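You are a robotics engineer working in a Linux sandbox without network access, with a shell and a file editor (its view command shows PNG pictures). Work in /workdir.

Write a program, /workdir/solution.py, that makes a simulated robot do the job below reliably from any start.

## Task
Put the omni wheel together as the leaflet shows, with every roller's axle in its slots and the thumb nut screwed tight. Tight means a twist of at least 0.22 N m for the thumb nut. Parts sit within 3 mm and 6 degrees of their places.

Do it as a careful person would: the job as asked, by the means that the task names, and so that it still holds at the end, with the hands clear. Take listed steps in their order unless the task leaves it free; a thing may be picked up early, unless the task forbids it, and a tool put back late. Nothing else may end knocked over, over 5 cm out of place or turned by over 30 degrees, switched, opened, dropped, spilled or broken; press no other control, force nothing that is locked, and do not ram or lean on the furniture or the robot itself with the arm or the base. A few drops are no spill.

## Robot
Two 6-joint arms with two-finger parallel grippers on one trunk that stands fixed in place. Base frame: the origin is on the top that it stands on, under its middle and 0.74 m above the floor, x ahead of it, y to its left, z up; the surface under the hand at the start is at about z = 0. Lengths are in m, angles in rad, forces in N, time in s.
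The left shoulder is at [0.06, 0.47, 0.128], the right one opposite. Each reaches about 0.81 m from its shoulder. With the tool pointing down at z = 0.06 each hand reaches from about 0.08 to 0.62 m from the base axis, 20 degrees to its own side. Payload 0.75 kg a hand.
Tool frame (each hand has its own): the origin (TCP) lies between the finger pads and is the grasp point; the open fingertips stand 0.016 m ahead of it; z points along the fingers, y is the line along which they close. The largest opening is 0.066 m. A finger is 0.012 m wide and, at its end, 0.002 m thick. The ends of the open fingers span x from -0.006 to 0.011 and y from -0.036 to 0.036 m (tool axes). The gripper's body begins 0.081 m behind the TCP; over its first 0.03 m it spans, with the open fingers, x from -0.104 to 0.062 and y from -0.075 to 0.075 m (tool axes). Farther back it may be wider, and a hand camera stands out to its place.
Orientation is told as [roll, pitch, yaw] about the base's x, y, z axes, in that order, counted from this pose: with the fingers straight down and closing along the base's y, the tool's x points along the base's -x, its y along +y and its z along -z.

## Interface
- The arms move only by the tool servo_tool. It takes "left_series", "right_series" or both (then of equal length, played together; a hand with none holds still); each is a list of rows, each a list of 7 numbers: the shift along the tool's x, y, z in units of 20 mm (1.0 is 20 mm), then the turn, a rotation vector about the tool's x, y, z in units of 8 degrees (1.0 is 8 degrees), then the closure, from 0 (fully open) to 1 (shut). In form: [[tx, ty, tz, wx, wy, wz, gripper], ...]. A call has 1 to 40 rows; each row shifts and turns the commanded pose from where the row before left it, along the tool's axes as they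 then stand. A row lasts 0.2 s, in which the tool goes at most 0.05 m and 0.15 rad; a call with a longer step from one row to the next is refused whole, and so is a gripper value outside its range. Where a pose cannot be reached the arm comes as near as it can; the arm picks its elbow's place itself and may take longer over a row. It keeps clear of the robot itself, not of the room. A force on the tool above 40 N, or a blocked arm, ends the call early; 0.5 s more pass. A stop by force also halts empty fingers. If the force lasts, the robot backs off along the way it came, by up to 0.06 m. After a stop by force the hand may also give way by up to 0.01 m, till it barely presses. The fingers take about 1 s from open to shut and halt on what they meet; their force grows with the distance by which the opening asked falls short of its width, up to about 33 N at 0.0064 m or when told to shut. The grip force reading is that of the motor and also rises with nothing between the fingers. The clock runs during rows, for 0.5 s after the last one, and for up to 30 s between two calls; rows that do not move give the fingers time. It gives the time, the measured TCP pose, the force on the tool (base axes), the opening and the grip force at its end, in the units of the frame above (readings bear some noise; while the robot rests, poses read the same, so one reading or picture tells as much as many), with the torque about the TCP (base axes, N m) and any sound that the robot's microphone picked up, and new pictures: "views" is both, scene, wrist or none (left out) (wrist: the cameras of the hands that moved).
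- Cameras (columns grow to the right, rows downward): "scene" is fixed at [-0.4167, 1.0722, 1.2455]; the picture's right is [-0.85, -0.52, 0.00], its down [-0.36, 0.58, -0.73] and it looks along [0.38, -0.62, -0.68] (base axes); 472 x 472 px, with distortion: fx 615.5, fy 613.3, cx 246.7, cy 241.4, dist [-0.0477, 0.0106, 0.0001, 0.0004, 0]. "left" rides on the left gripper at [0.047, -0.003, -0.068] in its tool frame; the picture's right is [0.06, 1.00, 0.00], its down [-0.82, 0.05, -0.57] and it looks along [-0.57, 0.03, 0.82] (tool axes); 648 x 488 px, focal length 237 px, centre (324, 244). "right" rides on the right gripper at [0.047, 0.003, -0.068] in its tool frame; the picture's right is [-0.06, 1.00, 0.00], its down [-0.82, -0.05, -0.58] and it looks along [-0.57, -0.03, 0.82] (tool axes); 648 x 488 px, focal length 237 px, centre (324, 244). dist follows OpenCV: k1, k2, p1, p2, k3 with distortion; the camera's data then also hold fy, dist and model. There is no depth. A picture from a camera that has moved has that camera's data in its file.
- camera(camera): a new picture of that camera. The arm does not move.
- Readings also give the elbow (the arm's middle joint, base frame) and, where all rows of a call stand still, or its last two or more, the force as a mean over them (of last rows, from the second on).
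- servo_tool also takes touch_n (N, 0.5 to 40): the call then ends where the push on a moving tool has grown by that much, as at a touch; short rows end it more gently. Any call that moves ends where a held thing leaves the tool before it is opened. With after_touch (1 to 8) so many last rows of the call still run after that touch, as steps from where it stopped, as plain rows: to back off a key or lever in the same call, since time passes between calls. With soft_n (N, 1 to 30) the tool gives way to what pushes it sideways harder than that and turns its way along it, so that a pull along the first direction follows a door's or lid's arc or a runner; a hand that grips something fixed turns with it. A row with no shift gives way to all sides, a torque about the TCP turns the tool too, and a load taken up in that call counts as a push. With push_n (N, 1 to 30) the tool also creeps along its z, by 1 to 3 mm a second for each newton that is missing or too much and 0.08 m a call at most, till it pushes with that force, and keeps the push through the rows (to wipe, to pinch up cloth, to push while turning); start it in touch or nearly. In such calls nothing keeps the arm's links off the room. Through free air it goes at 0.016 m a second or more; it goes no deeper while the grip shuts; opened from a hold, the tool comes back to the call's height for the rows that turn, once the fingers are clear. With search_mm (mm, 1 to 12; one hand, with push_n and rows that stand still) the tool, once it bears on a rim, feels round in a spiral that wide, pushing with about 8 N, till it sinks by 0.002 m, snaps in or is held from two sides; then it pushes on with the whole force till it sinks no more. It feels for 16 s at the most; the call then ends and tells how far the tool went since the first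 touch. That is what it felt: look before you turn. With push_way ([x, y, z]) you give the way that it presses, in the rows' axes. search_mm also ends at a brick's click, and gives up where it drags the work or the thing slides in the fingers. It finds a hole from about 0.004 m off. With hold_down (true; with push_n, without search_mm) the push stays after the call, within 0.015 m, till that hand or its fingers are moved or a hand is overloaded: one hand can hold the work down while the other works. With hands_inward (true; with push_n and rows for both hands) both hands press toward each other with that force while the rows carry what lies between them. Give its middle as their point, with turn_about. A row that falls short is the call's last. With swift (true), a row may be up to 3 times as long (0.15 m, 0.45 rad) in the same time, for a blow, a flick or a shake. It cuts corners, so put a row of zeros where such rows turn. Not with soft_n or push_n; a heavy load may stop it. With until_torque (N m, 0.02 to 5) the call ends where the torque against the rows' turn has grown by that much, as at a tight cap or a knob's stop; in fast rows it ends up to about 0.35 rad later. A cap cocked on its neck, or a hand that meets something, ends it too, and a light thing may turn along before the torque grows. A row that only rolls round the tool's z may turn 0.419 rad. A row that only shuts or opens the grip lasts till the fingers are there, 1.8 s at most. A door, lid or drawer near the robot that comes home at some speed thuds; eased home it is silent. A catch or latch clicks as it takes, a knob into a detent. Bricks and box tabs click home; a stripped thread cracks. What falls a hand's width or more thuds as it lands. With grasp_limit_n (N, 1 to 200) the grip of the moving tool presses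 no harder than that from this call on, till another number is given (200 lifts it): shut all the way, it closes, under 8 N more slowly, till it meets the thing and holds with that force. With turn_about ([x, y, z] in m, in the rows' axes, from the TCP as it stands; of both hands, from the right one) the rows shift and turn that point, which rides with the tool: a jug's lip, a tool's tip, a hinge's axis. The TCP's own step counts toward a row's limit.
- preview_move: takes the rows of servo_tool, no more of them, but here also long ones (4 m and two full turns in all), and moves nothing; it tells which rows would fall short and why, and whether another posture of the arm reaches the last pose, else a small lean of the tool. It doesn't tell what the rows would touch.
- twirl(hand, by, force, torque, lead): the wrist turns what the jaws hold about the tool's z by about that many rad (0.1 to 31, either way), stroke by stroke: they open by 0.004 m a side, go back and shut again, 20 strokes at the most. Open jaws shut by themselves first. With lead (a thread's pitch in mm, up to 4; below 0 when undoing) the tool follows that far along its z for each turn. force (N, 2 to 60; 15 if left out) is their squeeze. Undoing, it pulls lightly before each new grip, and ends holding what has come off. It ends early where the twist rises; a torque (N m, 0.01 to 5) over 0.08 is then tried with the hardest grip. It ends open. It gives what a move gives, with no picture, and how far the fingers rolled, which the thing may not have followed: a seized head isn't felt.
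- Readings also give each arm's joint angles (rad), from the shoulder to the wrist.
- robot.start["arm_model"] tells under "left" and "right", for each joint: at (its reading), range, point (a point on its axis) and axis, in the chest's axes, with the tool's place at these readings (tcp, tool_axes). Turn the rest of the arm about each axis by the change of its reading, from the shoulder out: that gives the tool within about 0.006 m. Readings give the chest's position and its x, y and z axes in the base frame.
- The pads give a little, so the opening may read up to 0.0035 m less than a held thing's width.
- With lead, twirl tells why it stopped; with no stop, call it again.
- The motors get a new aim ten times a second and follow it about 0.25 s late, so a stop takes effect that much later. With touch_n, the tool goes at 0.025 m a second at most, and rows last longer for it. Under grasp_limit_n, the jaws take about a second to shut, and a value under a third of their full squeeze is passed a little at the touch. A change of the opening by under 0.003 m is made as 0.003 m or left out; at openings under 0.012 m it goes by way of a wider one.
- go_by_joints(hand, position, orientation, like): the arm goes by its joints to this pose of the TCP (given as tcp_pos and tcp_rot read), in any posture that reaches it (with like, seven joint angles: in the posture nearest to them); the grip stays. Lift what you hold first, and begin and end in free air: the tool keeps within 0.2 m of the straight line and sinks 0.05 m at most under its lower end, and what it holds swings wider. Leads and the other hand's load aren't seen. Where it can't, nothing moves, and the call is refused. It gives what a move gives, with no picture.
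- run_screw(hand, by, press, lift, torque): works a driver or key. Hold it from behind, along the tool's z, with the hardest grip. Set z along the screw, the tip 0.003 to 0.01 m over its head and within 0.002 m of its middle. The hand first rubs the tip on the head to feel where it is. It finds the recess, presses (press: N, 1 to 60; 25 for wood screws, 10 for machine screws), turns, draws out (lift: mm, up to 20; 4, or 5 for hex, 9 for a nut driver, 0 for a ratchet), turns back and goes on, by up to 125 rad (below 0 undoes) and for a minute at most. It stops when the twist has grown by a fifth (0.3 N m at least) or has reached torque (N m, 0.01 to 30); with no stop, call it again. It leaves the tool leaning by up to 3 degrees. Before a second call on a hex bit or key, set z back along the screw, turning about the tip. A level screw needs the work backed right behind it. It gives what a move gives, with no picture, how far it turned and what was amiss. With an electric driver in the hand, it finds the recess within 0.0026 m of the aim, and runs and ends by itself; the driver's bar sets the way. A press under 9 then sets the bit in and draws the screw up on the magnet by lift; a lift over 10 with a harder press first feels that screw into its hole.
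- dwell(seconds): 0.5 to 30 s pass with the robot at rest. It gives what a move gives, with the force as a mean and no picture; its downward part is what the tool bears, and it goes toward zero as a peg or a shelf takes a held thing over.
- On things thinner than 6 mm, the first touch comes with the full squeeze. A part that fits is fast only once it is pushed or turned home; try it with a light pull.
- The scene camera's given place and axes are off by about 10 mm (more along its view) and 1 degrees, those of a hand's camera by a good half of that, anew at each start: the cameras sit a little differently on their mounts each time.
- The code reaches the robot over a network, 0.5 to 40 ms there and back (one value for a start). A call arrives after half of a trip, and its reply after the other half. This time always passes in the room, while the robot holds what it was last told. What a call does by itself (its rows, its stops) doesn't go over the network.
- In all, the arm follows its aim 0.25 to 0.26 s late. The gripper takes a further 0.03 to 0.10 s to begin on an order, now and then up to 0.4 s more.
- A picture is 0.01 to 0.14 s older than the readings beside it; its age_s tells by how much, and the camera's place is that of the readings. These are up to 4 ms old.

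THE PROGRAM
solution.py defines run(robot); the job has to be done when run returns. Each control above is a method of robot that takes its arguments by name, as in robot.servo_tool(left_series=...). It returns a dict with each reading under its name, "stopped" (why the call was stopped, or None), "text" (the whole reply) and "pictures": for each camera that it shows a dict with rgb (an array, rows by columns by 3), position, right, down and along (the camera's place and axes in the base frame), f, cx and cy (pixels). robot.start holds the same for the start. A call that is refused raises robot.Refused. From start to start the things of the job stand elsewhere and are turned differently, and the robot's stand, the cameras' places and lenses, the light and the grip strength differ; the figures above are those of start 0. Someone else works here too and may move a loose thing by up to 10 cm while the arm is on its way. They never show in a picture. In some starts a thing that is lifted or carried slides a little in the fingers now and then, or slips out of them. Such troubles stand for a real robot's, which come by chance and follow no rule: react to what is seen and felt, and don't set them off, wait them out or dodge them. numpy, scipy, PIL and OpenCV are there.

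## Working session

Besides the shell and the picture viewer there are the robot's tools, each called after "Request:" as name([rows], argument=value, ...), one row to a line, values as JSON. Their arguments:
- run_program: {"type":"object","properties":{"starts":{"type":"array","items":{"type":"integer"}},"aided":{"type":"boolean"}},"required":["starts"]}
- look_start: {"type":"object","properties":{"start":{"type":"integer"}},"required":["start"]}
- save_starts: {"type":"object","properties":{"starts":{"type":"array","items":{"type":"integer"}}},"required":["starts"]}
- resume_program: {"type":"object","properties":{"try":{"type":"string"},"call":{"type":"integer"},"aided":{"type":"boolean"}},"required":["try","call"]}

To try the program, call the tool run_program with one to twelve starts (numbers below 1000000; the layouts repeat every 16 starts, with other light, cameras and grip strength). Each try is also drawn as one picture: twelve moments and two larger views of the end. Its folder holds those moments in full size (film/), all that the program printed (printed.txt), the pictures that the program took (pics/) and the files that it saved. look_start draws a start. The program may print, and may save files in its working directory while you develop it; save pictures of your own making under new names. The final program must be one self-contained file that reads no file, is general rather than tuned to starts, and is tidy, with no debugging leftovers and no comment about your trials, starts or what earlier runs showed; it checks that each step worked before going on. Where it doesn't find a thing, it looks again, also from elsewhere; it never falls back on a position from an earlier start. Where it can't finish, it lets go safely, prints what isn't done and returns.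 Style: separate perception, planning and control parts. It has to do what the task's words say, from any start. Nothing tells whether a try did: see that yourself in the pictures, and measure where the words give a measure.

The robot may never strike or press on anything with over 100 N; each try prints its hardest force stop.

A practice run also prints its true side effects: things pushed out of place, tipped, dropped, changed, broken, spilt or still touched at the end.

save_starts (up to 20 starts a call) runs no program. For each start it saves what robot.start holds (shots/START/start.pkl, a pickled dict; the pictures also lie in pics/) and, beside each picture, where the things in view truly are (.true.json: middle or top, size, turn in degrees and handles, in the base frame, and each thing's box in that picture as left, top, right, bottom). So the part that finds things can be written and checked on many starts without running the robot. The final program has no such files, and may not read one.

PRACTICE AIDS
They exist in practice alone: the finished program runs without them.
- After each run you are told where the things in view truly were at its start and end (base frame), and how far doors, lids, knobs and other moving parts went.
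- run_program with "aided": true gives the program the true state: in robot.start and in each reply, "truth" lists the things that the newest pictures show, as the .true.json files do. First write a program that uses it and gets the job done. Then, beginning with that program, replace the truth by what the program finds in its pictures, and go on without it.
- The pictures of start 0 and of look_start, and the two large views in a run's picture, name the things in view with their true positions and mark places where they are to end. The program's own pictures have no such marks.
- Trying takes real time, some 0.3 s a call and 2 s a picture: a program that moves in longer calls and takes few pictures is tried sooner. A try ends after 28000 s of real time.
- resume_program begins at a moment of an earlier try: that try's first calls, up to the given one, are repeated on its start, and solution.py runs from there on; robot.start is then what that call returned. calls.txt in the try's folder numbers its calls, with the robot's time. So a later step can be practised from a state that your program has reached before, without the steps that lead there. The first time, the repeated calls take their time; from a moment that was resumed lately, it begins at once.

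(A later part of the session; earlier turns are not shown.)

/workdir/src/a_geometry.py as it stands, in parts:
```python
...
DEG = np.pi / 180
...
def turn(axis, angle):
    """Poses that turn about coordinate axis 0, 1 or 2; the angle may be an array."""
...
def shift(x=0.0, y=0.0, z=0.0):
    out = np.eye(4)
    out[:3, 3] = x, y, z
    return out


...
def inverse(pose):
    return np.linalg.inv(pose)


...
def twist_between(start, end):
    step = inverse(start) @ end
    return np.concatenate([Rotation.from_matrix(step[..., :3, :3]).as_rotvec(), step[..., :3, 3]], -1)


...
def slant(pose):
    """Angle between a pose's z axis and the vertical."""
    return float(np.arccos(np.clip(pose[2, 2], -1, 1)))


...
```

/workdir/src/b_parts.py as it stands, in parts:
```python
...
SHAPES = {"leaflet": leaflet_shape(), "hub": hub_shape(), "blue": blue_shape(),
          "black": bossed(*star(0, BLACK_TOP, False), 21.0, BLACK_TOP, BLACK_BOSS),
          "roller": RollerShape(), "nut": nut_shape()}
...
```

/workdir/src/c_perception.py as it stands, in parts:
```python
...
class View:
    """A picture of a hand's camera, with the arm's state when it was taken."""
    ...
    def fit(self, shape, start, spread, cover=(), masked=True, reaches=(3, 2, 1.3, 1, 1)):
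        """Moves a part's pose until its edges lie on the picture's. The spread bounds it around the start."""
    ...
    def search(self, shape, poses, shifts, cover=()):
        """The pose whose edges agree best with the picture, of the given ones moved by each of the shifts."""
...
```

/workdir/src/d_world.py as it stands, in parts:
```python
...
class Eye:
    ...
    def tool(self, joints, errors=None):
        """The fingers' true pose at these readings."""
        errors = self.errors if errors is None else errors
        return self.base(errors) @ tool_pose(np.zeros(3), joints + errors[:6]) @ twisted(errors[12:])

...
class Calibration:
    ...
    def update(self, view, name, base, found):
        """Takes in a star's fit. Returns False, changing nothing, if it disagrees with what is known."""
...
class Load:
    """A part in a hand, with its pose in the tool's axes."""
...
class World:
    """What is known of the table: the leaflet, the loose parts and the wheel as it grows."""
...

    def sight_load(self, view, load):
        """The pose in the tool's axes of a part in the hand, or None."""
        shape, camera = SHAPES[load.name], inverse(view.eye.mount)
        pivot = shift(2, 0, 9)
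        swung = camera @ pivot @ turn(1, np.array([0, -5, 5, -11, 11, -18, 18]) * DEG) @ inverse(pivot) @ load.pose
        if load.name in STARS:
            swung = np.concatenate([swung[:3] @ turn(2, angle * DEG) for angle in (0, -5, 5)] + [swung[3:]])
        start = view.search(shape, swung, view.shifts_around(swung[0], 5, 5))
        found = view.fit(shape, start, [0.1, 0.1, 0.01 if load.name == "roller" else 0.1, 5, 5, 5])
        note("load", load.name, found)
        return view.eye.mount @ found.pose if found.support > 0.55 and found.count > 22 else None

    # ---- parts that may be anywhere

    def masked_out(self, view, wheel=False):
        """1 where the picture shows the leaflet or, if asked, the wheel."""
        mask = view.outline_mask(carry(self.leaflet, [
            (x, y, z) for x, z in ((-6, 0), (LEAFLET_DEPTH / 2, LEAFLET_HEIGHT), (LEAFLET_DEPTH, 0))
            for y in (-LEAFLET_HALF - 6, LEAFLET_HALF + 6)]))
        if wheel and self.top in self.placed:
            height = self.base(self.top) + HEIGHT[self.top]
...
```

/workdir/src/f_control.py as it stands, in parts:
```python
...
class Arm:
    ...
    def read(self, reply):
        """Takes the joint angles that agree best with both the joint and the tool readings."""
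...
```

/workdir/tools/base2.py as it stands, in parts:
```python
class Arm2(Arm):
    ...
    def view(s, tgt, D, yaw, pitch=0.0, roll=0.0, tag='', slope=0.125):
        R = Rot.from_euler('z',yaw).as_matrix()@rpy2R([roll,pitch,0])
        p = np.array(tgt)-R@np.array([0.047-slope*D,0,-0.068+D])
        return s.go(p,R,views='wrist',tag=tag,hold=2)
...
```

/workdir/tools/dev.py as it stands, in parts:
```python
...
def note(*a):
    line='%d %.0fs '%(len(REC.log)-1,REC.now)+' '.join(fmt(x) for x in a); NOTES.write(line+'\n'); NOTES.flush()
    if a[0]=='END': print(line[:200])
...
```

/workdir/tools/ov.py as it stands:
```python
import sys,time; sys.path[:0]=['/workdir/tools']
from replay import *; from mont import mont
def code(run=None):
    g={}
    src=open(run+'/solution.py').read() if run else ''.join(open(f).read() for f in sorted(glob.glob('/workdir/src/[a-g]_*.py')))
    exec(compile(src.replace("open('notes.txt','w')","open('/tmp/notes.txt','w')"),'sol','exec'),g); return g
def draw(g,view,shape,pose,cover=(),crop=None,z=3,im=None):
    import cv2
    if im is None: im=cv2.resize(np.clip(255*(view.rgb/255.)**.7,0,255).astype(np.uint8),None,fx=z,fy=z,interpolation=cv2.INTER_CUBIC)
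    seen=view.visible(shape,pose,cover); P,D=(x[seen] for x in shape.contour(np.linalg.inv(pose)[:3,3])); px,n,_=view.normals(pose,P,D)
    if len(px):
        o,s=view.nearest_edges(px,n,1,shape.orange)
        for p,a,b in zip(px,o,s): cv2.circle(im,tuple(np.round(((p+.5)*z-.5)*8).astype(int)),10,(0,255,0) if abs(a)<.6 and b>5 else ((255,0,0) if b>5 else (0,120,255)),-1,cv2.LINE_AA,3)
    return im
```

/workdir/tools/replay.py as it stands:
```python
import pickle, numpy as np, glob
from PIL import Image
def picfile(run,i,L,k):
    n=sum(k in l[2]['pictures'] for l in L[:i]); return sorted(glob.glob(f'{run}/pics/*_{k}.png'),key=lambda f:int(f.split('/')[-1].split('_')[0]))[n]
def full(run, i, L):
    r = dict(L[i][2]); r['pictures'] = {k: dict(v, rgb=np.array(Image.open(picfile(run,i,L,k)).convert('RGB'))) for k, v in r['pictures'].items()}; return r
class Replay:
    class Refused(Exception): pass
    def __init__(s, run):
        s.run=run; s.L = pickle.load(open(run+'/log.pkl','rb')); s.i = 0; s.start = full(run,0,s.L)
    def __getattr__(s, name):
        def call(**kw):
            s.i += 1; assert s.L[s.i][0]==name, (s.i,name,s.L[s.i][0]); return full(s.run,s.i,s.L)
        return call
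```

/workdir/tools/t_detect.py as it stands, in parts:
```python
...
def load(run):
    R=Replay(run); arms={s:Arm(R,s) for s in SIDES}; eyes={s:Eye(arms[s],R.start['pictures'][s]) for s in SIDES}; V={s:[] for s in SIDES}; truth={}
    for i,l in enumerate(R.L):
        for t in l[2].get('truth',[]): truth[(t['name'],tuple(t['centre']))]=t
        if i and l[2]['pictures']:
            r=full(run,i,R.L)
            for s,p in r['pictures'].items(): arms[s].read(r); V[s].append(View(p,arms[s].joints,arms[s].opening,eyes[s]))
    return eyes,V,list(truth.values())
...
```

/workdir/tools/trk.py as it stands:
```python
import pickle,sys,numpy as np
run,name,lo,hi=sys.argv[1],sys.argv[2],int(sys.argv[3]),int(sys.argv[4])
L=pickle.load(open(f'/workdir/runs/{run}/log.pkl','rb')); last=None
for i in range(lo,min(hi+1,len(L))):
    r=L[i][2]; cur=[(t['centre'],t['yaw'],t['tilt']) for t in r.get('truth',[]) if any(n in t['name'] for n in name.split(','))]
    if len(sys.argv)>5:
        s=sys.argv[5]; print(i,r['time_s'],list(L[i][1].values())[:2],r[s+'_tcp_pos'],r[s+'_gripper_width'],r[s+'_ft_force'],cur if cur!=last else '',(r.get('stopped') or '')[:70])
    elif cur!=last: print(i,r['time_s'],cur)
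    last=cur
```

View /workdir/view/a.png

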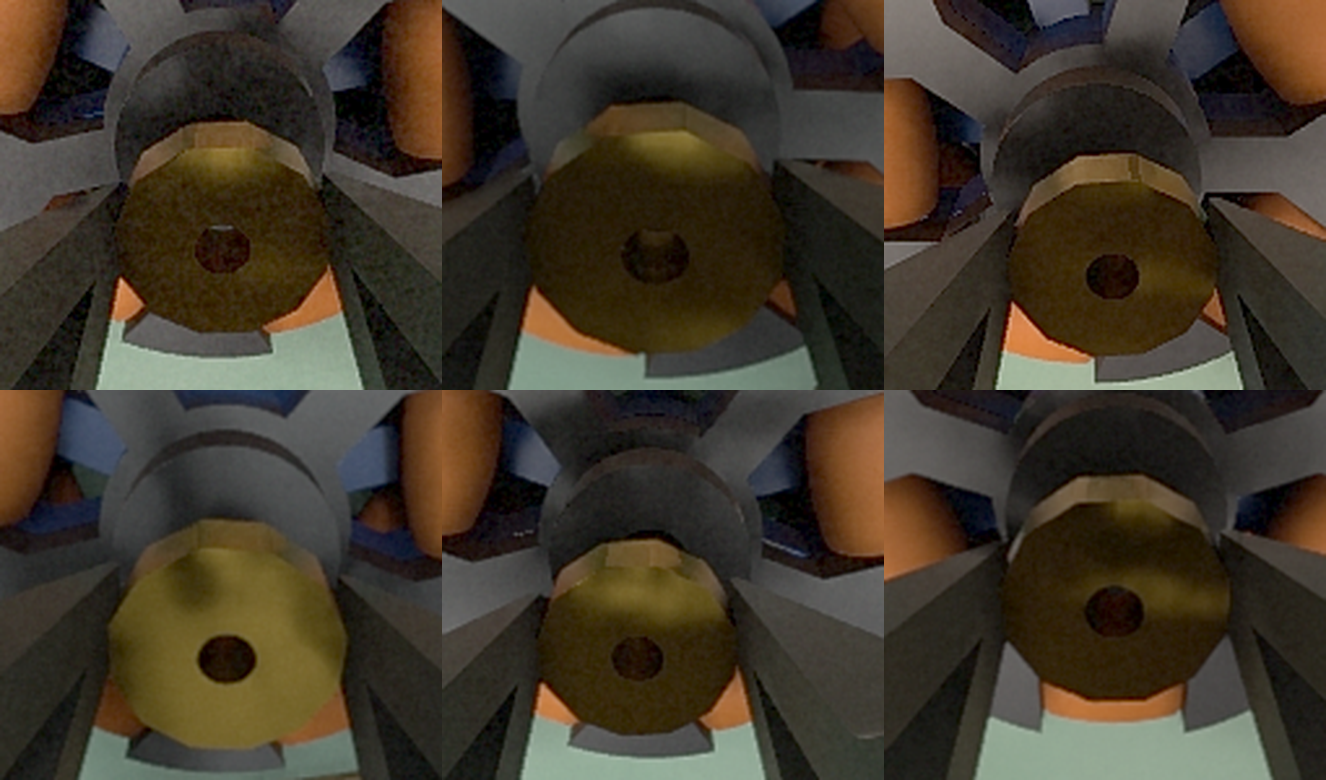

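```bash
cd /workdir/tools; cat > h_load.py <<'E'
import sys; from ov import *
def harvest(run):
    g=code(run); R=Replay(run); out=[]
    g['snap']=lambda job:None; g['Recorder'].save=lambda s:None
    sl=g['World'].sight_load
    def f(s,view,load):
        r=sl(s,view,load); k='left' if view.eye.shoulder[1]>0 else 'right'
        out.append(dict(run=run,i=R.i,file=picfile(run,R.i,R.L,k),f=view.focal,c=view.centre,mount=view.eye.mount,tint=view.eye.table_tint,opening=view.opening,name=load.name,prior=load.pose,found=r,tool=view.eye.tool(view.joints),truth=R.L[R.i][2].get('truth')))
        return r
    g['World'].sight_load=f; g['MOST_SETBACKS']=2
    g['run'](R)
    pickle.dump(out,open(run+'/loads.pkl','wb')); print(run,len(out))
for r in sys.argv[1:]: harvest(r)
E
(python3 h_load.py ../runs/025_start{0,1,2,4} > /tmp/h1.txt 2>&1 &  python3 h_load.py ../runs/025_start{6,10,12,14} > /tmp/h2.txt 2>&1; wait); grep runs /tmp/h1.txt /tmp/h2.txt
cd ..; python3 - <<'E'
p='src/d_world.py'; s=open(p).read()
a=s.index('    def sight_load'); b=s.index('    # ---- parts that may be anywhere')
s=s[:a]+'''    def sight_load(self, view, load):
        """The pose in the tool's axes of a part in the hand, which may have slid between the pads, or None."""
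        shape, camera, pivot = SHAPES[load.name], inverse(view.eye.mount), shift(2, 0, 9)
        spread = [0.1, 0.1, 0.01 if load.name == "roller" else 0.1, 5, 5, 5]
        slides = np.array(list(product(np.arange(-6, 6.1, 1), [0], np.arange(-3, 9.1, 1)))) @ camera[:3, :3].T
        spins = turn(2, np.array([0] if load.name == "roller" else [0, -3, 3, -7, 7]) * DEG)
        best = view.fit(shape, camera @ load.pose, spread)
        merit = best.support
        for swing in np.array([0, -5, 5, -11, 11, -18, 18]) * DEG:
            if merit > 0.78:
                break
            swung = camera @ pivot @ turn(1, swing) @ inverse(pivot) @ load.pose
            found = view.fit(shape, view.search(shape, swung @ spins, slides), spread)
            if found.support - 0.3 * abs(swing) > merit:
                best, merit = found, found.support - 0.3 * abs(swing)
        note("load", load.name, best)
        return view.eye.mount @ best.pose if best.support > 0.6 and best.count > 22 else None

'''+s[b:]
open(p,'w').write(s)
E
cd tools; cat > t_load.py <<'E'
from ov import *
g=code(); NOTE=[]; g['note']=lambda *a:NOTE.append(a); globals().update({k:v for k,v in g.items() if not k.startswith('__')})
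np.set_printoptions(precision=1,suppress=True,linewidth=200)
class E: pass
def view_of(d):
    e=E(); e.mount=d['mount']; e.table_tint=d['tint']
    return View(dict(rgb=np.array(Image.open(d['file']).convert('RGB')),f=d['f'],cx=d['c'][0]+.5,cy=d['c'][1]+.5),None,d['opening'],e)
if __name__=='__main__':
  D=[d for f in sorted(glob.glob('../runs/*/loads.pkl')) for d in pickle.load(open(f,'rb'))]
  rng=np.random.default_rng(0); U=[57.3]*3+[1]*3
  for name in sys.argv[1:]:
    S=[];bad=0;n=0;t0=time.time()
    for d in D:
        if d['name']!=name: continue
        v=view_of(d); p=World.sight_load(None,v,Load(name,d['prior'])); sup=NOTE[-1][2].support; S.append(sup)
        if p is None: print('lost',d['run'],d['i'],sup); continue
        m=twist_between(d['prior'],p)*U
        if name=='nut' or abs(m[:2]).max()>4 or abs(m[3:]).max()>2.5: print(name,d['run'][-7:],d['i'],'%.2f'%sup,m,'slant %.1f'%(slant(d['tool']@p)/DEG))
        for k in range(4 if name!='roller' else 1):
            pv=shift(2,0,9); sw=rng.uniform(-12,12)*(k%2==0); dx,dz=rng.uniform(-4,4),rng.uniform(0,6); pert=pv@turn(1,sw*DEG)@inverse(pv)@shift(dx,0,-dz)@p@turn(2,rng.uniform(-5,5)*DEG)
            q=World.sight_load(None,v,Load(name,pert)); n+=1
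            e=None if q is None else twist_between(p,q)*U
            if e is None or abs(e[:2]).max()>3 or abs(e[3:]).max()>1: bad+=1; print('   bad',d['run'][-7:],d['i'],np.array([sw,dx,dz]),e,'%.2f'%NOTE[-1][2].support,'%.2f'%sup)
    print(name,'support',np.round(np.percentile(S,[0,10,50,100]),2).tolist(),'bad',bad,'of',n,'%.1fs'%((time.time()-t0)/n))
E
(python3 t_load.py nut blue black > /tmp/h1.txt & python3 t_load.py roller > /tmp/h2.txt; wait); cat /tmp/h1.txt /tmp/h2.txt
```

```text
/tmp/h1.txt:../runs/025_start0 17
/tmp/h1.txt:../runs/025_start1 19
/tmp/h1.txt:../runs/025_start2 13
/tmp/h1.txt:../runs/025_start4 17
/tmp/h2.txt:../runs/025_start6 17
/tmp/h2.txt:../runs/025_start10 18
/tmp/h2.txt:../runs/025_start12 5
/tmp/h2.txt:../runs/025_start14 20
nut _start0 334 0.84 [-1.3  0.4 -2.8 -0.1 -0.5 -0.1] slant 1.0
nut _start1 389 0.78 [-0.   0.8  0.1 -0.1 -1.   0.7] slant 0.5
nut start10 395 0.82 [-0.8  0.7 -2.9 -0.5 -0.   0. ] slant 0.8
nut start14 440 0.84 [ 0.1  1.3  0.3 -0.3  0.8  0.8] slant 1.4
nut _start4 371 0.89 [ 0.3  0.8  2.6 -0.4  0.5  0.3] slant 0.9
nut _start6 411 0.83 [-0.4 -0.  -0.2  0.3 -0.1  0.4] slant 0.1
nut support [0.78, 0.8, 0.83, 0.89] bad 0 of 24 0.1s
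blue start14 197 0.84 [-0.  -0.7 -2.6  0.5 -0.  -2.8] slant 0.1
blue support [0.81, 0.85, 0.88, 0.95] bad 0 of 88 0.1s
black _start1 339 0.83 [-0.2 -0.1 -1.6 -0.  -0.  -3.3] slant 0.2
black _start1 359 0.85 [-0.1 -0.2 -4.3  0.2 -0.  -3.8] slant 0.3
black start14 385 0.86 [ 0.6 -6.4 -0.4  2.2  0.3  1.3] slant 4.6
black support [0.74, 0.77, 0.86, 0.92] bad 0 of 92 0.1s
roller _start0 101 0.98 [ 0.1 -4.2  0.   1.2 -0.2  0.5] slant 78.0
roller start10 29 0.80 [ 0.7  4.1 -0.  -0.8  0.  -0.5] slant 101.5
   bad start10 110 [-11.6   2.9   5.9] [-0.6 -4.9  4.8 -0.3  0.  -0.4] 0.87 0.82
roller start10 141 0.79 [ 0.1  4.2  0.  -1.1  0.   0.1] slant 102.4
   bad start10 287 [-11.    1.9   3.7] [-0.5 -3.1 -5.   0.3  0.  -0. ] 0.78 0.80
roller start12 31 0.96 [-0.2  4.1  0.  -0.5 -0.2  0.2] slant 86.0
   bad start12 80 [-9.  -1.7  3.5] [ 0.6 -3.8  0.6  0.1 -0.1 -0.2] 0.73 0.72
roller start14 34 0.92 [ 0.5  5.4 -0.  -0.1 -0.1  0.8] slant 87.7
roller _start2 78 0.78 [-0.5 -5.6  0.   0.2 -0.   0.5] slant 92.7
   bad _start4 156 [-7.3  2.5  2.9] [ 0.9  3.1  4.8  0.2 -0.2  0.2] 0.83 0.73
   bad _start4 285 [11.9  2.2  2.9] [-0.1  4.4 -0.8 -0.8  0.1 -0.2] 0.70 0.71
roller support [0.64, 0.72, 0.81, 1.0] bad 5 of 75 0.1s
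```

```bash
cd /workdir; sed -i 's/if best.support > 0.6 and best.count > 22/if best.support > 0.55 and best.count > 22/' src/d_world.py; python3 tools/trk.py 025_start14 'black,wheel h,blue' 365 387 right | cut -c1-230; grep -h -e 'plate 14.05' -e 'plate 13.5' -e 'plate -0.5' -e 'plate 54' -e mounted runs/025_start{0,1,4,6,10}/notes.txt | cut -c5-100 | head -50
```

```text
365 675.8 [1, 'wrist'] [0.3685, -0.0056, 0.1218] 0.0409 [-10.7, -14.0, -7.3] [([0.364, 0.004, 0.042], -64.0, 0), ([0.365, 0.003, 0.039], 8.0, 0), ([0.365, 0.003, 0.104], 44.0, 0)] 
366 678.2 [9] [0.3695, -0.0056, 0.1178] 0.0409 [5.5, 6.0, 0.3] [([0.364, 0.004, 0.042], -64.0, 0), ([0.365, 0.003, 0.039], 8.0, 0), ([0.366, 0.003, 0.1], 44.0, 0)] 
367 679.2 [2] [0.3693, -0.0058, 0.1178] 0.0409 [0.3, -0.2, -1.6]  
368 680.1 [2] [0.3679, -0.0059, 0.1162] 0.0409 [11.2, 14.6, 4.3] [([0.364, 0.004, 0.042], -64.0, 0), ([0.365, 0.003, 0.039], 8.0, 0), ([0.364, 0.003, 0.099], 44.0, 0)] 
369 684.0 [17] [0.3688, -0.0062, 0.0873] 0.0409 [-6.2, -6.0, -2.1] [([0.364, 0.004, 0.042], -64.0, 0), ([0.365, 0.003, 0.039], 8.0, 0), ([0.365, 0.002, 0.07], 45.0, 1)] 
370 685.0 [2] [0.3688, -0.0064, 0.0872] 0.0409 [10.3, 15.2, 0.7]  
371 685.9 [2] [0.3673, -0.0076, 0.0873] 0.0409 [6.6, 6.3, -3.8] [([0.364, 0.004, 0.042], -64.0, 0), ([0.365, 0.003, 0.039], 8.0, 0), ([0.364, 0.001, 0.07], 45.0, 1)] 
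372 686.9 [2] [0.368, -0.0056, 0.0912] 0.0409 [-0.6, -2.5, -8.6] [([0.364, 0.004, 0.042], -64.0, 0), ([0.365, 0.003, 0.039], 8.0, 0), ([0.364, 0.003, 0.074], 45.0, 1)] 
373 687.8 [2] [0.3683, -0.0057, 0.0916] 0.0409 [-0.8, -1.9, -2.2] [([0.364, 0.004, 0.042], -64.0, 0), ([0.365, 0.003, 0.039], 8.0, 0), ([0.365, 0.003, 0.074], 45.0, 0)] 
374 688.7 [2] [0.3683, -0.0057, 0.0907] 0.0409 [10.7, 13.9, 3.1] [([0.364, 0.004, 0.042], -64.0, 0), ([0.365, 0.003, 0.039], 8.0, 0), ([0.365, 0.003, 0.073], 45.0, 0)] 
375 690.9 [8] [0.3684, -0.0056, 0.0888] 0.0409 [5.1, 8.1, -1.8] [([0.364, 0.004, 0.042], -64.0, 0), ([0.365, 0.003, 0.039], 8.0, 0), ([0.365, 0.003, 0.071], 45.0, 0)] 
376 691.8 [2] [0.3691, -0.0056, 0.089] 0.0409 [9.2, 12.1, -0.8] [([0.364, 0.004, 0.042], -64.0, 0), ([0.365, 0.003, 0.039], 8.0, 0), ([0.366, 0.003, 0.072], 45.0, 0)] 
377 692.8 [2] [0.369, -0.0058, 0.0893] 0.0409 [-4.5, -5.7, -7.8]  
378 693.7 [2] [0.3685, -0.0054, 0.09] 0.0409 [-2.2, -3.6, -7.9] [([0.364, 0.004, 0.042], -64.0, 0), ([0.365, 0.003, 0.039], 8.0, 0), ([0.365, 0.003, 0.073], 45.0, 0)] 
379 696.8 [13] [0.3692, -0.0033, 0.0888] 0.0409 [-0.1, -0.1, 8.2] [([0.364, 0.004, 0.042], -64.0, 0), ([0.365, 0.003, 0.039], 8.0, 0), ([0.366, 0.005, 0.072], 44.0, 1)] 
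380 697.8 [2] [0.3692, -0.0034, 0.0888] 0.0409 [12.1, 16.9, 18.2]  
381 698.7 [2] [0.3692, -0.0032, 0.088] 0.0409 [7.7, 10.1, 21.9] [([0.364, 0.004, 0.042], -64.0, 0), ([0.365, 0.003, 0.039], 8.0, 0), ([0.366, 0.005, 0.071], 44.0, 2)] 
382 699.7 [2] [0.369, -0.0032, 0.0873] 0.0411 [-5.3, -6.9, 19.7] [([0.364, 0.004, 0.042], -64.0, 0), ([0.365, 0.003, 0.039], 8.0, 0), ([0.366, 0.005, 0.071], 44.0, 4)] 
383 700.6 [2] [0.369, -0.0032, 0.0872] 0.0411 [-3.2, -6.0, 20.6] [([0.364, 0.004, 0.042], -64.0, 0), ([0.365, 0.003, 0.039], 8.0, 0), ([0.366, 0.005, 0.071], 43.0, 4)] 
384 701.5 [2] [0.369, -0.0032, 0.087] 0.0411 [-3.4, -6.0, 19.7]  
385 702.4 [1, 'wrist'] [0.3697, -0.0042, 0.0876] 0.0411 [-5.2, -6.1, -0.7] [([0.364, 0.004, 0.042], -64.0, 0), ([0.365, 0.003, 0.039], 8.0, 0), ([0.366, 0.004, 0.072], 43.0, 5)] 
386 707.0 [20] [0.3691, -0.0055, 0.0864] 0.0411 [5.8, 10.2, 3.4] [([0.364, 0.004, 0.042], -64.0, 0), ([0.365, 0.003, 0.039], 8.0, 0), ([0.366, 0.004, 0.072], 46.0, 1)] 
387 710.6 [15] [0.3688, -0.0051, 0.0861] 0.0411 [1.5, 0.8, 11.1] [([0.364, 0.004, 0.042], -64.0, 0), ([0.365, 0.003, 0.039], 8.0, 0), ([0.366, 0.004, 0.071], 46.0, 1)] 
337s plate 54.90 [ 0.4 -0.2 -0.1]deg [ 0.1  0.5 52.4]
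346s plate 13.50 [-0.1 -0.3 -0.1]deg [ 1.3 -0.7 14.6]
349s plate -0.50 [-0.   0.1 -0.1]deg [ 0.9 -0.2  0.1]
356s mounted [ 0.3  0.1 -0.1]deg [ 0.2 -0.8  0.1]
630s plate 14.05 [-0.2 -0.1  0.1]deg [ 0.3 -0.7 13. ]
632s plate 13.50 [ 0.3 -0.1  0.2]deg [ 0.1  1.2 12.9]
635s plate -0.50 [ 0.  -0.1  0.1]deg [ 0.4 -0.2  0.6]
642s mounted [0.2 0.1 0.1]deg [-0.6 -0.3  0.3]
379s plate 54.90 [-0.5  0.1 -0.2]deg [ 0.5 -0.5 52.8]
389s plate 13.50 [-0.4  0.  -0.2]deg [ 0.2 -0.1 11.7]
392s plate -0.50 [-0.2  0.1 -0.2]deg [-0.2  0.5  0. ]
399s mounted [-0.   0.3 -0.2]deg [-0.2  0.6  0.2]
737s plate 14.05 [ 0.2 -0.1 -0.1]deg [-0.9 -0.3 12.4]
740s plate 13.50 [ 0.2 -0.1  0.1]deg [-1.1  0.6 13.9]
744s plate -0.50 [ 0.2 -0.4  0.1]deg [-0.8 -0.6  0.2]
751s mounted [-0.1  0.  -0.7]deg [-0.5 -0.9 -0. ]
385s plate 54.90 [ 0.2  0.3 -0.1]deg [-0.8 -0.  52.8]
392s plate 13.50 [ 0.4 -0.  -0.1]deg [ 0.6 -0.3 11.9]
395s plate -0.50 [-0.2 -0.   0.2]deg [ 0.6 -1.5  0.3]
402s mounted [-0.1  0.1  0.1]deg [1.2 0.3 0. ]
681s plate 14.05 [0.  0.1 0.1]deg [ 0.3  0.7 13.3]
683s plate 13.50 [ 0.2 -0.1  0. ]deg [ 0.8  1.5 14.3]
686s plate -0.50 [-0.1  0.2  0.3]deg [-0.1  0.3  0.2]
693s mounted [ 0.1 -0.   0.4]deg [-0.1 -0.2  0.5]
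441s plate 54.90 [-0.1 -0.1  0.2]deg [-0.  -0.3 54.2]
450s plate 13.50 [ 0.2 -0.1  0.1]deg [-0.6 -0.6 12.3]
453s plate -0.50 [-0.  -0.1 -0.1]deg [-0.8 -1.  -0. ]
460s mounted [-0.2 -0.1 -0.1]deg [-0.5 -1.1  0.2]
745s plate 14.05 [-0.7  0.2  0.1]deg [-0.1 -0.9 14.8]
752s plate 13.50 [-0.6  0.4  0.3]deg [-0.8 -0.4 12.2]
755s plate -0.50 [-0.5  0.3  0.2]deg [-0.4  0.3  0.2]
762s mounted [ 0.  -0.1  0.3]deg [ 0.1 -0.7  0.1]
453s plate 54.90 [-0.1  0.  -0.1]deg [ 0.1 -0.5 55.6]
462s plate 13.50 [ 0.   0.2 -0. ]deg [-0.2  0.3 13. ]
465s plate -0.50 [-0.2  0.2  0.1]deg [0.2 0.3 0.2]
472s mounted [ 0.1 -0.   0.1]deg [ 0.7 -0.   0.2]
746s plate 14.05 [0.7 0.3 0.1]deg [-0.4  0.3 12.2]
750s plate 13.50 [0.1 0.3 0.1]deg [-0.2 -0.2 12.1]
752s plate -0.50 [ 0.1  0.1 -0.1]deg [0.1 0.  0.3]
760s mounted [ 0.2  0.  -0. ]deg [0.2 0.1 0.3]
```

View /workdir/runs/025_start14/film.png

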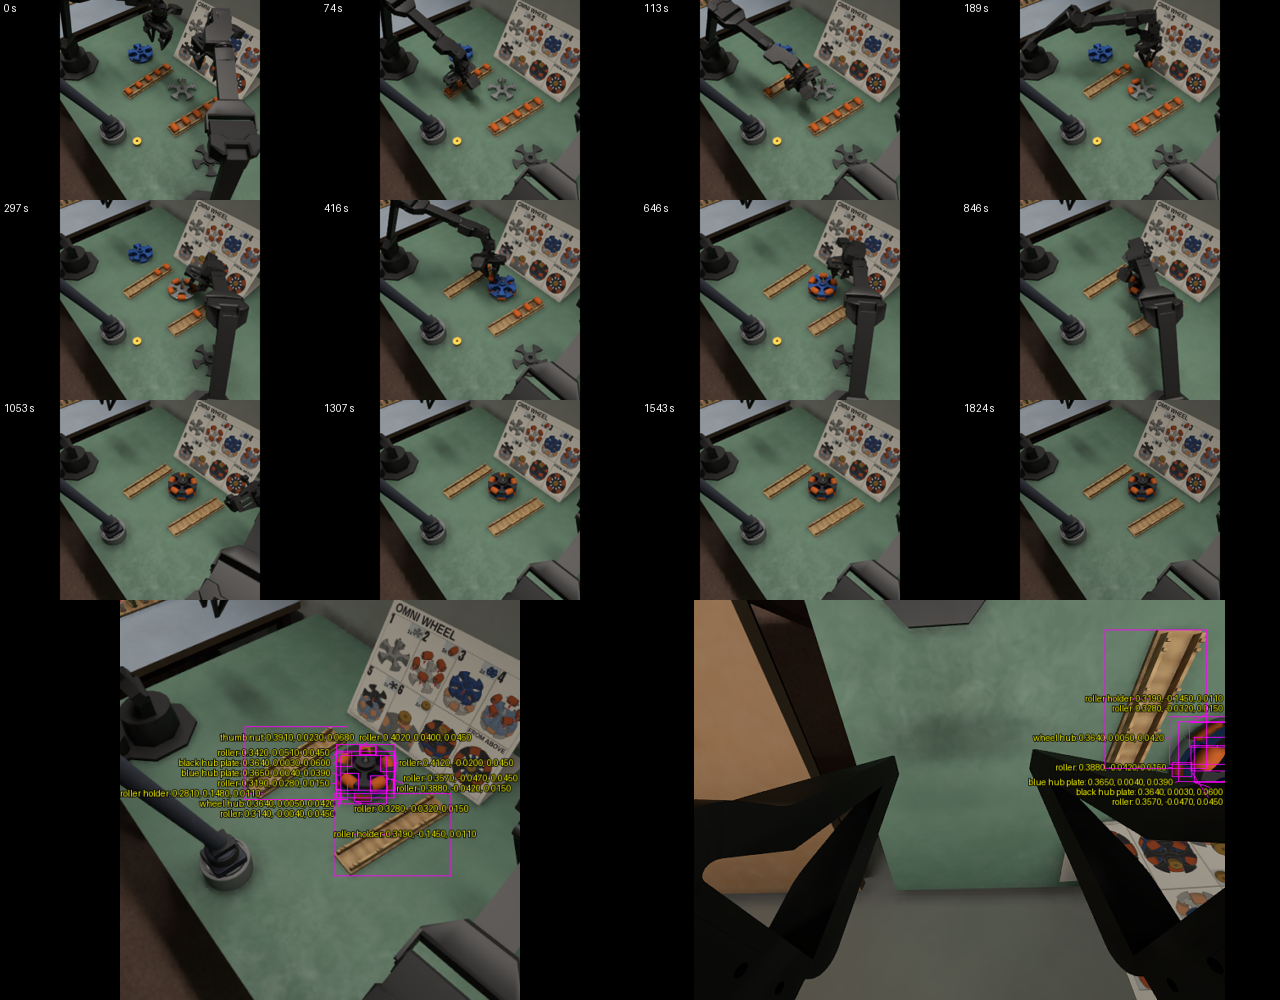

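```bash
cd /workdir; for s in 0 1 4 6; do grep -m1 -A7 'nut in hand' runs/025_start$s/notes.txt | grep -v -e star | cut -c1-150; grep -e ' gap ' runs/025_start$s/notes.txt | awk '{printf "%s ", $4}'; echo; grep -e ' gap ' runs/025_start$s/notes.txt | sed -e "s/.*wheel', \[\([^]]*\)\], \([-0-9.]*\).*/\2/" | tr '\n' ' '; echo; grep -e 'twist' -e friction -e braced -e 'roll stop' runs/025_start$s/notes.txt | cut -d' ' -f3-9 | cut -c1-44 | tail -22 | tr '\n' ';'; echo; echo; done
```

```text
334 671s nut in hand [-2.4 -0.3 21.3] 18.56
335 674s over [ 0.4  0.3 14.9]
336 677s down [-1.5 -0.4 12.5]
337 683s stroke [-1.8 -1.7  8.9] F [-1.6  1.9  6.3] T [-0.39, 0.05, -0.03] roll 2.56 w 0.03 None 
340 686s gap 7.61 20.62 39.94 [('wheel', [0.317, -0.013, 0.042], -175.0, 0), ('thumb', [0.316, -0.014, 0.087], -150.0, 0)]
345 696s at nut [-0.3 -0.1 -0.4]deg [-0.2 -0.1  0.5]
7.61 6.88 6.00 5.03 4.20 3.17 2.38 1.40 1.07 1.16 0.57 0.31 0.36 
-175.0 -177.0 -177.0 172.0 171.0 168.0 165.0 160.0 160.0 159.0 159.0 159.0 158.0 
twist 17.00 0.05 32.00 [159.0, -8.0] ;twist 29.00 0.02 32.00 [159.0, -20.0] ;twist 41.00 0.04 32.00 [159.0, -32.0] ;twist 53.00 0.03 32.00 [159.0, -44.0] ;twist 65.00 0.04 32.00 [159.0, -56.0] ;twist 77.00 0.07 32.00 [159.0, -68.0] ;twist 89.00 0.07 32.00 [159.0, -80.0] ;twist 5.00 0.07 32.00 [159.0, -84.0] ;twist 17.00 0.02 32.00 [159.0, -96.0] ;twist 29.00 0.07 32.00 [159.0, -108.0] ;twist 41.00 0.04 32.00 [159.0, -120.0] ;twist 53.00 0.06 32.00 [159.0, -132.0] ;twist 65.00 0.05 32.00 [159.0, -144.0] ;twist 77.00 0.03 32.00 [159.0, -156.0] ;twist 89.00 0.08 32.00 [159.0, -168.0] ;twist 5.00 0.04 32.00 [158.0, -173.0] ;twist 17.00 0.07 32.00 [158.0, 175.0] ;twist 29.00 0.05 32.00 [158.0, 163.0] ;twist 41.00 0.15 32.00 [158.0, 152.0] ;twist 53.00 0.23 32.00 [158.0, 140.0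] ;twist 58.00 0.33 32.00 [158.0, 136.0] ;twist 63.00 0.35 32.00 [158.0, 132.0] ;

389 774s nut in hand [-0.7  0.2 20.7] 0.54
398 784s over [ 0.8  0.2 12.4]
399 787s down [ 1.1  0.1 12.5]
400 792s stroke [-0.  -1.1  6.9] F [ 7.3 12.8 15. ] T [-0.65, 0.17, 0.09] roll 2.35 w 0.03 None 
403 795s gap 7.32 8.38 0.89 [('wheel', [0.262, 0.026, 0.042], 74.0, 0), ('thumb', [0.262, 0.027, 0.086], -50.0, 0)]
405 802s at nut [-0.  -0.2  0.2]deg [0.  0.7 0.5]
7.32 6.33 5.48 4.53 3.67 2.75 1.85 0.93 0.95 0.75 0.43 0.16 
74.0 74.0 70.0 70.0 67.0 58.0 57.0 54.0 54.0 54.0 51.0 47.0 
twist 5.00 0.05 32.30 [54.0, -116.0] ;twist 17.00 0.04 32.30 [54.0, -128.0] ;twist 29.00 0.02 32.30 [54.0, -140.0] ;twist 41.00 0.02 32.30 [54.0, -152.0] ;twist 53.00 0.03 32.30 [54.0, -164.0] ;twist 65.00 -0.02 32.30 [54.0, -176.0] ;twist 77.00 0.06 32.30 [54.0, 172.0] ;twist 89.00 0.05 32.30 [54.0, 160.0] ;twist 5.00 0.07 32.30 [54.0, 156.0] ;twist 17.00 0.07 32.30 [54.0, 144.0] ;twist 29.00 0.04 32.30 [54.0, 132.0] ;twist 41.00 0.04 32.30 [54.0, 120.0] ;twist 53.00 0.06 32.30 [54.0, 108.0] ;twist 65.00 0.12 32.30 [54.0, 96.0] ;twist 77.00 0.21 32.30 [54.0, 85.0] ;twist 82.00 0.23 32.30 [54.0, 80.0] ;twist 87.00 0.26 32.30 [52.0, 75.0] ;twist 90.00 0.25 32.30 [51.0, 72.0] ;twist 5.00 0.29 32.30 [51.0, 70.0] ;twist 10.00 0.26 32.30 [49.0, 66.0] ;twist 15.00 0.33 32.30 [48.0, 62.0] ;twist 20.00 0.34 32.70 [47.0, 59.0] ;

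371 718s nut in hand [-0.7  0.  21. ] 0.87
380 728s over [-0.3  1.  17. ]
381 731s down [ 0.4  0.8 12.6]
382 737s stroke [ 0.  -0.3  6.5] F [0.5 1.2 3.9] T [0.02, -0.19, 0.06] roll 2.38 w 0.03 None 
385 740s gap 6.87 15.96 -78.31 [('wheel', [0.352, 0.006, 0.042], -150.0, 0), ('thumb', [0.351, 0.005, 0.086], -32.0, 0)]
391 750s at nut [-0.   0.2 -0.5]deg [0.5 0.6 0.7]
6.87 5.89 5.03 4.17 3.27 2.23 1.31 1.19 1.22 1.53 0.49 0.60 0.41 
-150.0 -154.0 -156.0 -163.0 -167.0 -167.0 -167.0 -167.0 -167.0 -169.0 -169.0 -169.0 -169.0 
friction 0.04;braced [ 2.6 -4.1  1.6] F;twist 5.00 0.04 32.20 [-167.0, 57.0] ;twist 17.00 0.00 32.20 [-168.0, 44.0] ;roll stop stopped in row 6 (right;friction 0.03;braced [2.2 4.6 1.1] F [-2.1 -7.6;twist 5.00 0.06 32.20 [-169.0, -124.0] stops;twist 17.00 0.04 32.20 [-169.0, -136.0] stop;twist 29.00 0.03 32.20 [-169.0, -148.0] stop;twist 41.00 0.05 32.20 [-169.0, -160.0] stop;twist 53.00 0.08 32.20 [-169.0, -172.0] stop;twist 65.00 0.17 32.20 [-169.0, 176.0] stops;twist 70.00 0.24 32.20 [-169.0, 171.0] stops;twist 75.00 0.22 32.20 [-169.0, 167.0] stops;twist 80.00 0.34 32.20 [-169.0, 162.0] stops;twist 85.00 0.34 32.20 [-169.0, 157.0] stops;

411 796s nut in hand [-1.3 -0.  19.5] 0.10
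415 802s over [-0.   0.1 14.2]
416 805s down [-0.2  0.2  8.2]
417 811s stroke [-1.  -0.2  6.5] F [-0.1  1.4  5.8] T [0.27, 0.2, 0.12] roll -2.35 w 0.03 None 
420 813s gap 6.84 0.75 -0.42 [('wheel', [0.244, 0.082, 0.042], -73.0, 0), ('thumb', [0.244, 0.08, 0.086], 29.0, 0)]
425 823s at nut [-0.1  0.2  0.2]deg [-0.1  0.1 -0.1]
6.84 5.90 4.98 3.98 3.11 2.37 1.47 1.47 1.11 0.83 0.67 0.47 0.20 
-73.0 -73.0 -96.0 -126.0 -147.0 -176.0 157.0 146.0 127.0 127.0 128.0 127.0 122.0 
twist 5.00 -0.00 32.40 [127.0, -62.0] ;twist 17.00 0.08 32.40 [127.0, -74.0] ;twist 29.00 0.04 32.40 [127.0, -86.0] ;twist 41.00 0.08 32.40 [127.0, -98.0] ;twist 53.00 0.05 32.40 [127.0, -110.0] ;twist 65.00 -0.00 32.40 [127.0, -122.0] ;twist 77.00 -0.01 32.40 [128.0, -134.0] ;twist 89.00 0.02 32.40 [128.0, -146.0] ;twist 5.00 0.01 32.40 [128.0, -151.0] ;twist 17.00 0.03 32.40 [128.0, -163.0] ;twist 29.00 0.02 32.40 [128.0, -175.0] ;twist 41.00 0.01 32.40 [128.0, 173.0] ;twist 53.00 0.00 32.40 [128.0, 161.0] ;twist 65.00 0.03 32.40 [128.0, 149.0] ;twist 77.00 0.06 32.40 [128.0, 137.0] ;twist 89.00 0.17 32.40 [127.0, 126.0] ;twist 5.00 0.17 32.40 [127.0, 122.0] ;twist 10.00 0.18 32.40 [127.0, 118.0] ;twist 15.00 0.21 32.40 [125.0, 113.0] ;twist 20.00 0.31 32.40 [124.0, 109.0] ;twist 25.00 0.30 32.40 [123.0, 105.0] ;twist 30.00 0.35 32.40 [122.0, 101.0] ;
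```

```bash
cd /workdir; ls; ls src tools; wc -l src/*.py; cat tools/build.sh; cat tools/p_main.py; cat tools/dev.py
```

```text
__pycache__
pics
runs
shots
solution.py
src
start0
tools
view
src:
a_geometry.py
b_parts.py
c_perception.py
d_world.py
e_planning.py
f_control.py
g_task.py

tools:
at.py
ba.py
base.py
base2.py
build.sh
c2.py
calib_test.py
dev.py
errs.py
fit_finger.py
fit_hub.py
fit_rest.py
fit_roller.py
fric.py
fric2.py
fric3.py
h_cal.py
h_load.py
harvest.py
kin.py
m_cal.py
m_cal2.py
mkstate.py
mont.py
o.py
o2.py
ov.py
p_main.py
p_nut.py
p_x.py
plot.py
probe_core.py
probe_fric.py
probe_stair.py
probe_survey.py
replay.py
t_brace.py
t_cover.py
t_detect.py
t_load.py
t_plan.py
t_plan2.py
t_prop.py
t_roller.py
t_survey.py
t_tint.py
trk.py
   152 src/a_geometry.py
   202 src/b_parts.py
   338 src/c_perception.py
   382 src/d_world.py
   284 src/e_planning.py
   153 src/f_control.py
   569 src/g_task.py
  2080 total
#!/bin/bash
cd /workdir; cat src/[a-g]_*.py tools/dev.py "$@" > solution.py; python3 -m py_compile solution.py
def run(robot): dev(robot,real_run)


import pickle, time, traceback
np.set_printoptions(precision=1, suppress=True, linewidth=200)
class Recorder:
    def __init__(s, robot):
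        s._r = robot; s.start = robot.start; s.Refused = robot.Refused; s.log = [('start', {}, s._slim(robot.start), 0)]; s.t0=time.time(); s.now=0
    def _slim(s, r):
        r = dict(r); r['pictures'] = {k: {a: b for a, b in v.items() if a != 'rgb'} for k, v in r.get('pictures', {}).items()}; return r
    def __getattr__(s, name):
        f = getattr(s._r, name)
        def call(**kw):
            r = f(**kw); s.now=r.get('time_s',s.now); s.log.append((name, {k: (v if 'series' not in k else len(v)) for k, v in kw.items()}, s._slim(r), time.time()-s.t0)); return r
        return call
    def save(s): pickle.dump(s.log, open('log.pkl', 'wb'))
REC=None; NOTES=open('notes.txt','w')
def fmt(x):
    if isinstance(x,Fit): return '%.2f/%d'%(x.support,x.count)
    if isinstance(x,np.ndarray) and x.shape==(6,): return '%sdeg %s'%(x[:3]/DEG,x[3:])
    if isinstance(x,float): return '%.2f'%x
    return str(x)
def note(*a):
    line='%d %.0fs '%(len(REC.log)-1,REC.now)+' '.join(fmt(x) for x in a); NOTES.write(line+'\n'); NOTES.flush()
    if a[0]=='END': print(line[:200])
WATCH=False
def watch(job,hand,tag,site,pocket):
    off=(inverse(site)@hand.held)[:3,3]
    if not WATCH: return note(tag,off)
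    w=job.world; v=hand.look(); held=w.sight_load(v,hand.load); cam=inverse(v.pose)
    guess=cam@site@inverse(seat(w.top,pocket)); cover=[(SHAPES['roller'],inverse(v.eye.mount)@hand.load.pose)]+w.wheel_parts(w.hub_under(guess),but=w.top)
    f=v.fit(SHAPES[w.top],v.search(SHAPES[w.top],[guess],v.shifts_around(guess,4,4),cover),FLAT,cover); s=v.pose@f.pose@seat(w.top,pocket)
    if held is None: return note(tag,off,'load lost')
    r=site_of(hand.tool@held); r=r if r[:3,0]@s[:3,0]>0 else r@turn(2,np.pi)
    note(tag,off,'seen',twist_between(s,r),'hub moved',twist_between(site,s)[[2,3,4,5]]*[57.3,1,1,1],'slip',twist_between(hand.load.pose,held)[[0,1,3,4,5]]*[57.3,57.3,1,1,1],f)
def dev(robot, body):
    global REC
    REC=Recorder(robot)
    try: body(REC)
    except Exception: print(traceback.format_exc()[-900:])
    finally: note('END','real %.0f'%(time.time()-REC.t0)); REC.save()
def snapshot(job):
    w=job.world
    return dict(world={k:v for k,v in vars(w).items() if k not in('calibration','due')},cal={k:v for k,v in vars(w.calibration).items() if k!='eyes'},
        hands={s:dict(eye=vars(h.eye),load=h.load and (h.load.name,h.load.pose,h.load.setbacks),parked=h.parked,arm={k:v for k,v in vars(h.arm).items() if k not in('robot','reply')}) for s,h in job.hands.items()})
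def snap(job): pickle.dump(snapshot(job),open('state_%d.pkl'%(len(REC.log)-1),'wb'))
def restore(robot,path):
    d=pickle.load(open(path,'rb')); job=Assembly.__new__(Assembly); job.robot=robot; job.hands={}; job.setbacks=0
    for s,h in d['hands'].items():
        H=job.hands[s]=Hand.__new__(Hand); H.side=s; H.eye=Eye.__new__(Eye); vars(H.eye).update(h['eye']); H.load=h['load'] and Load(*h['load']); H.parked=h['parked']
        H.arm=Arm.__new__(Arm); vars(H.arm).update(h['arm']); H.arm.robot=robot; H.arm.read(robot.start)
    job.eyes={s:h.eye for s,h in job.hands.items()}; job.world=World(list(job.eyes.values())); vars(job.world).update(d['world']); vars(job.world.calibration).update(d['cal'])
    return job
def brief(r,side):
    L=r['text'].split('\n'); keep=[l for l in L if not l.startswith(('left_','right_','chest','time_s')) and 'joints allow' not in l]
    return 'F',np.array(r[side+'_ft_force']),'T',r[side+'_ft_torque'],'roll',r[side+'_joint angles'][6],'w',r[side+'_gripper_width'],r['stopped'],' '.join(keep)[:300]
def tr(r): return [(t['name'][:5],t['centre'],t['yaw'],t['tilt']) for t in r.get('truth',[]) if t['name'] in('thumb nut','wheel hub')]
_advance=Assembly.advance
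def advance(s): snap(s); REC.save(); return _advance(s)
Assembly.advance=advance; real_run=run
```

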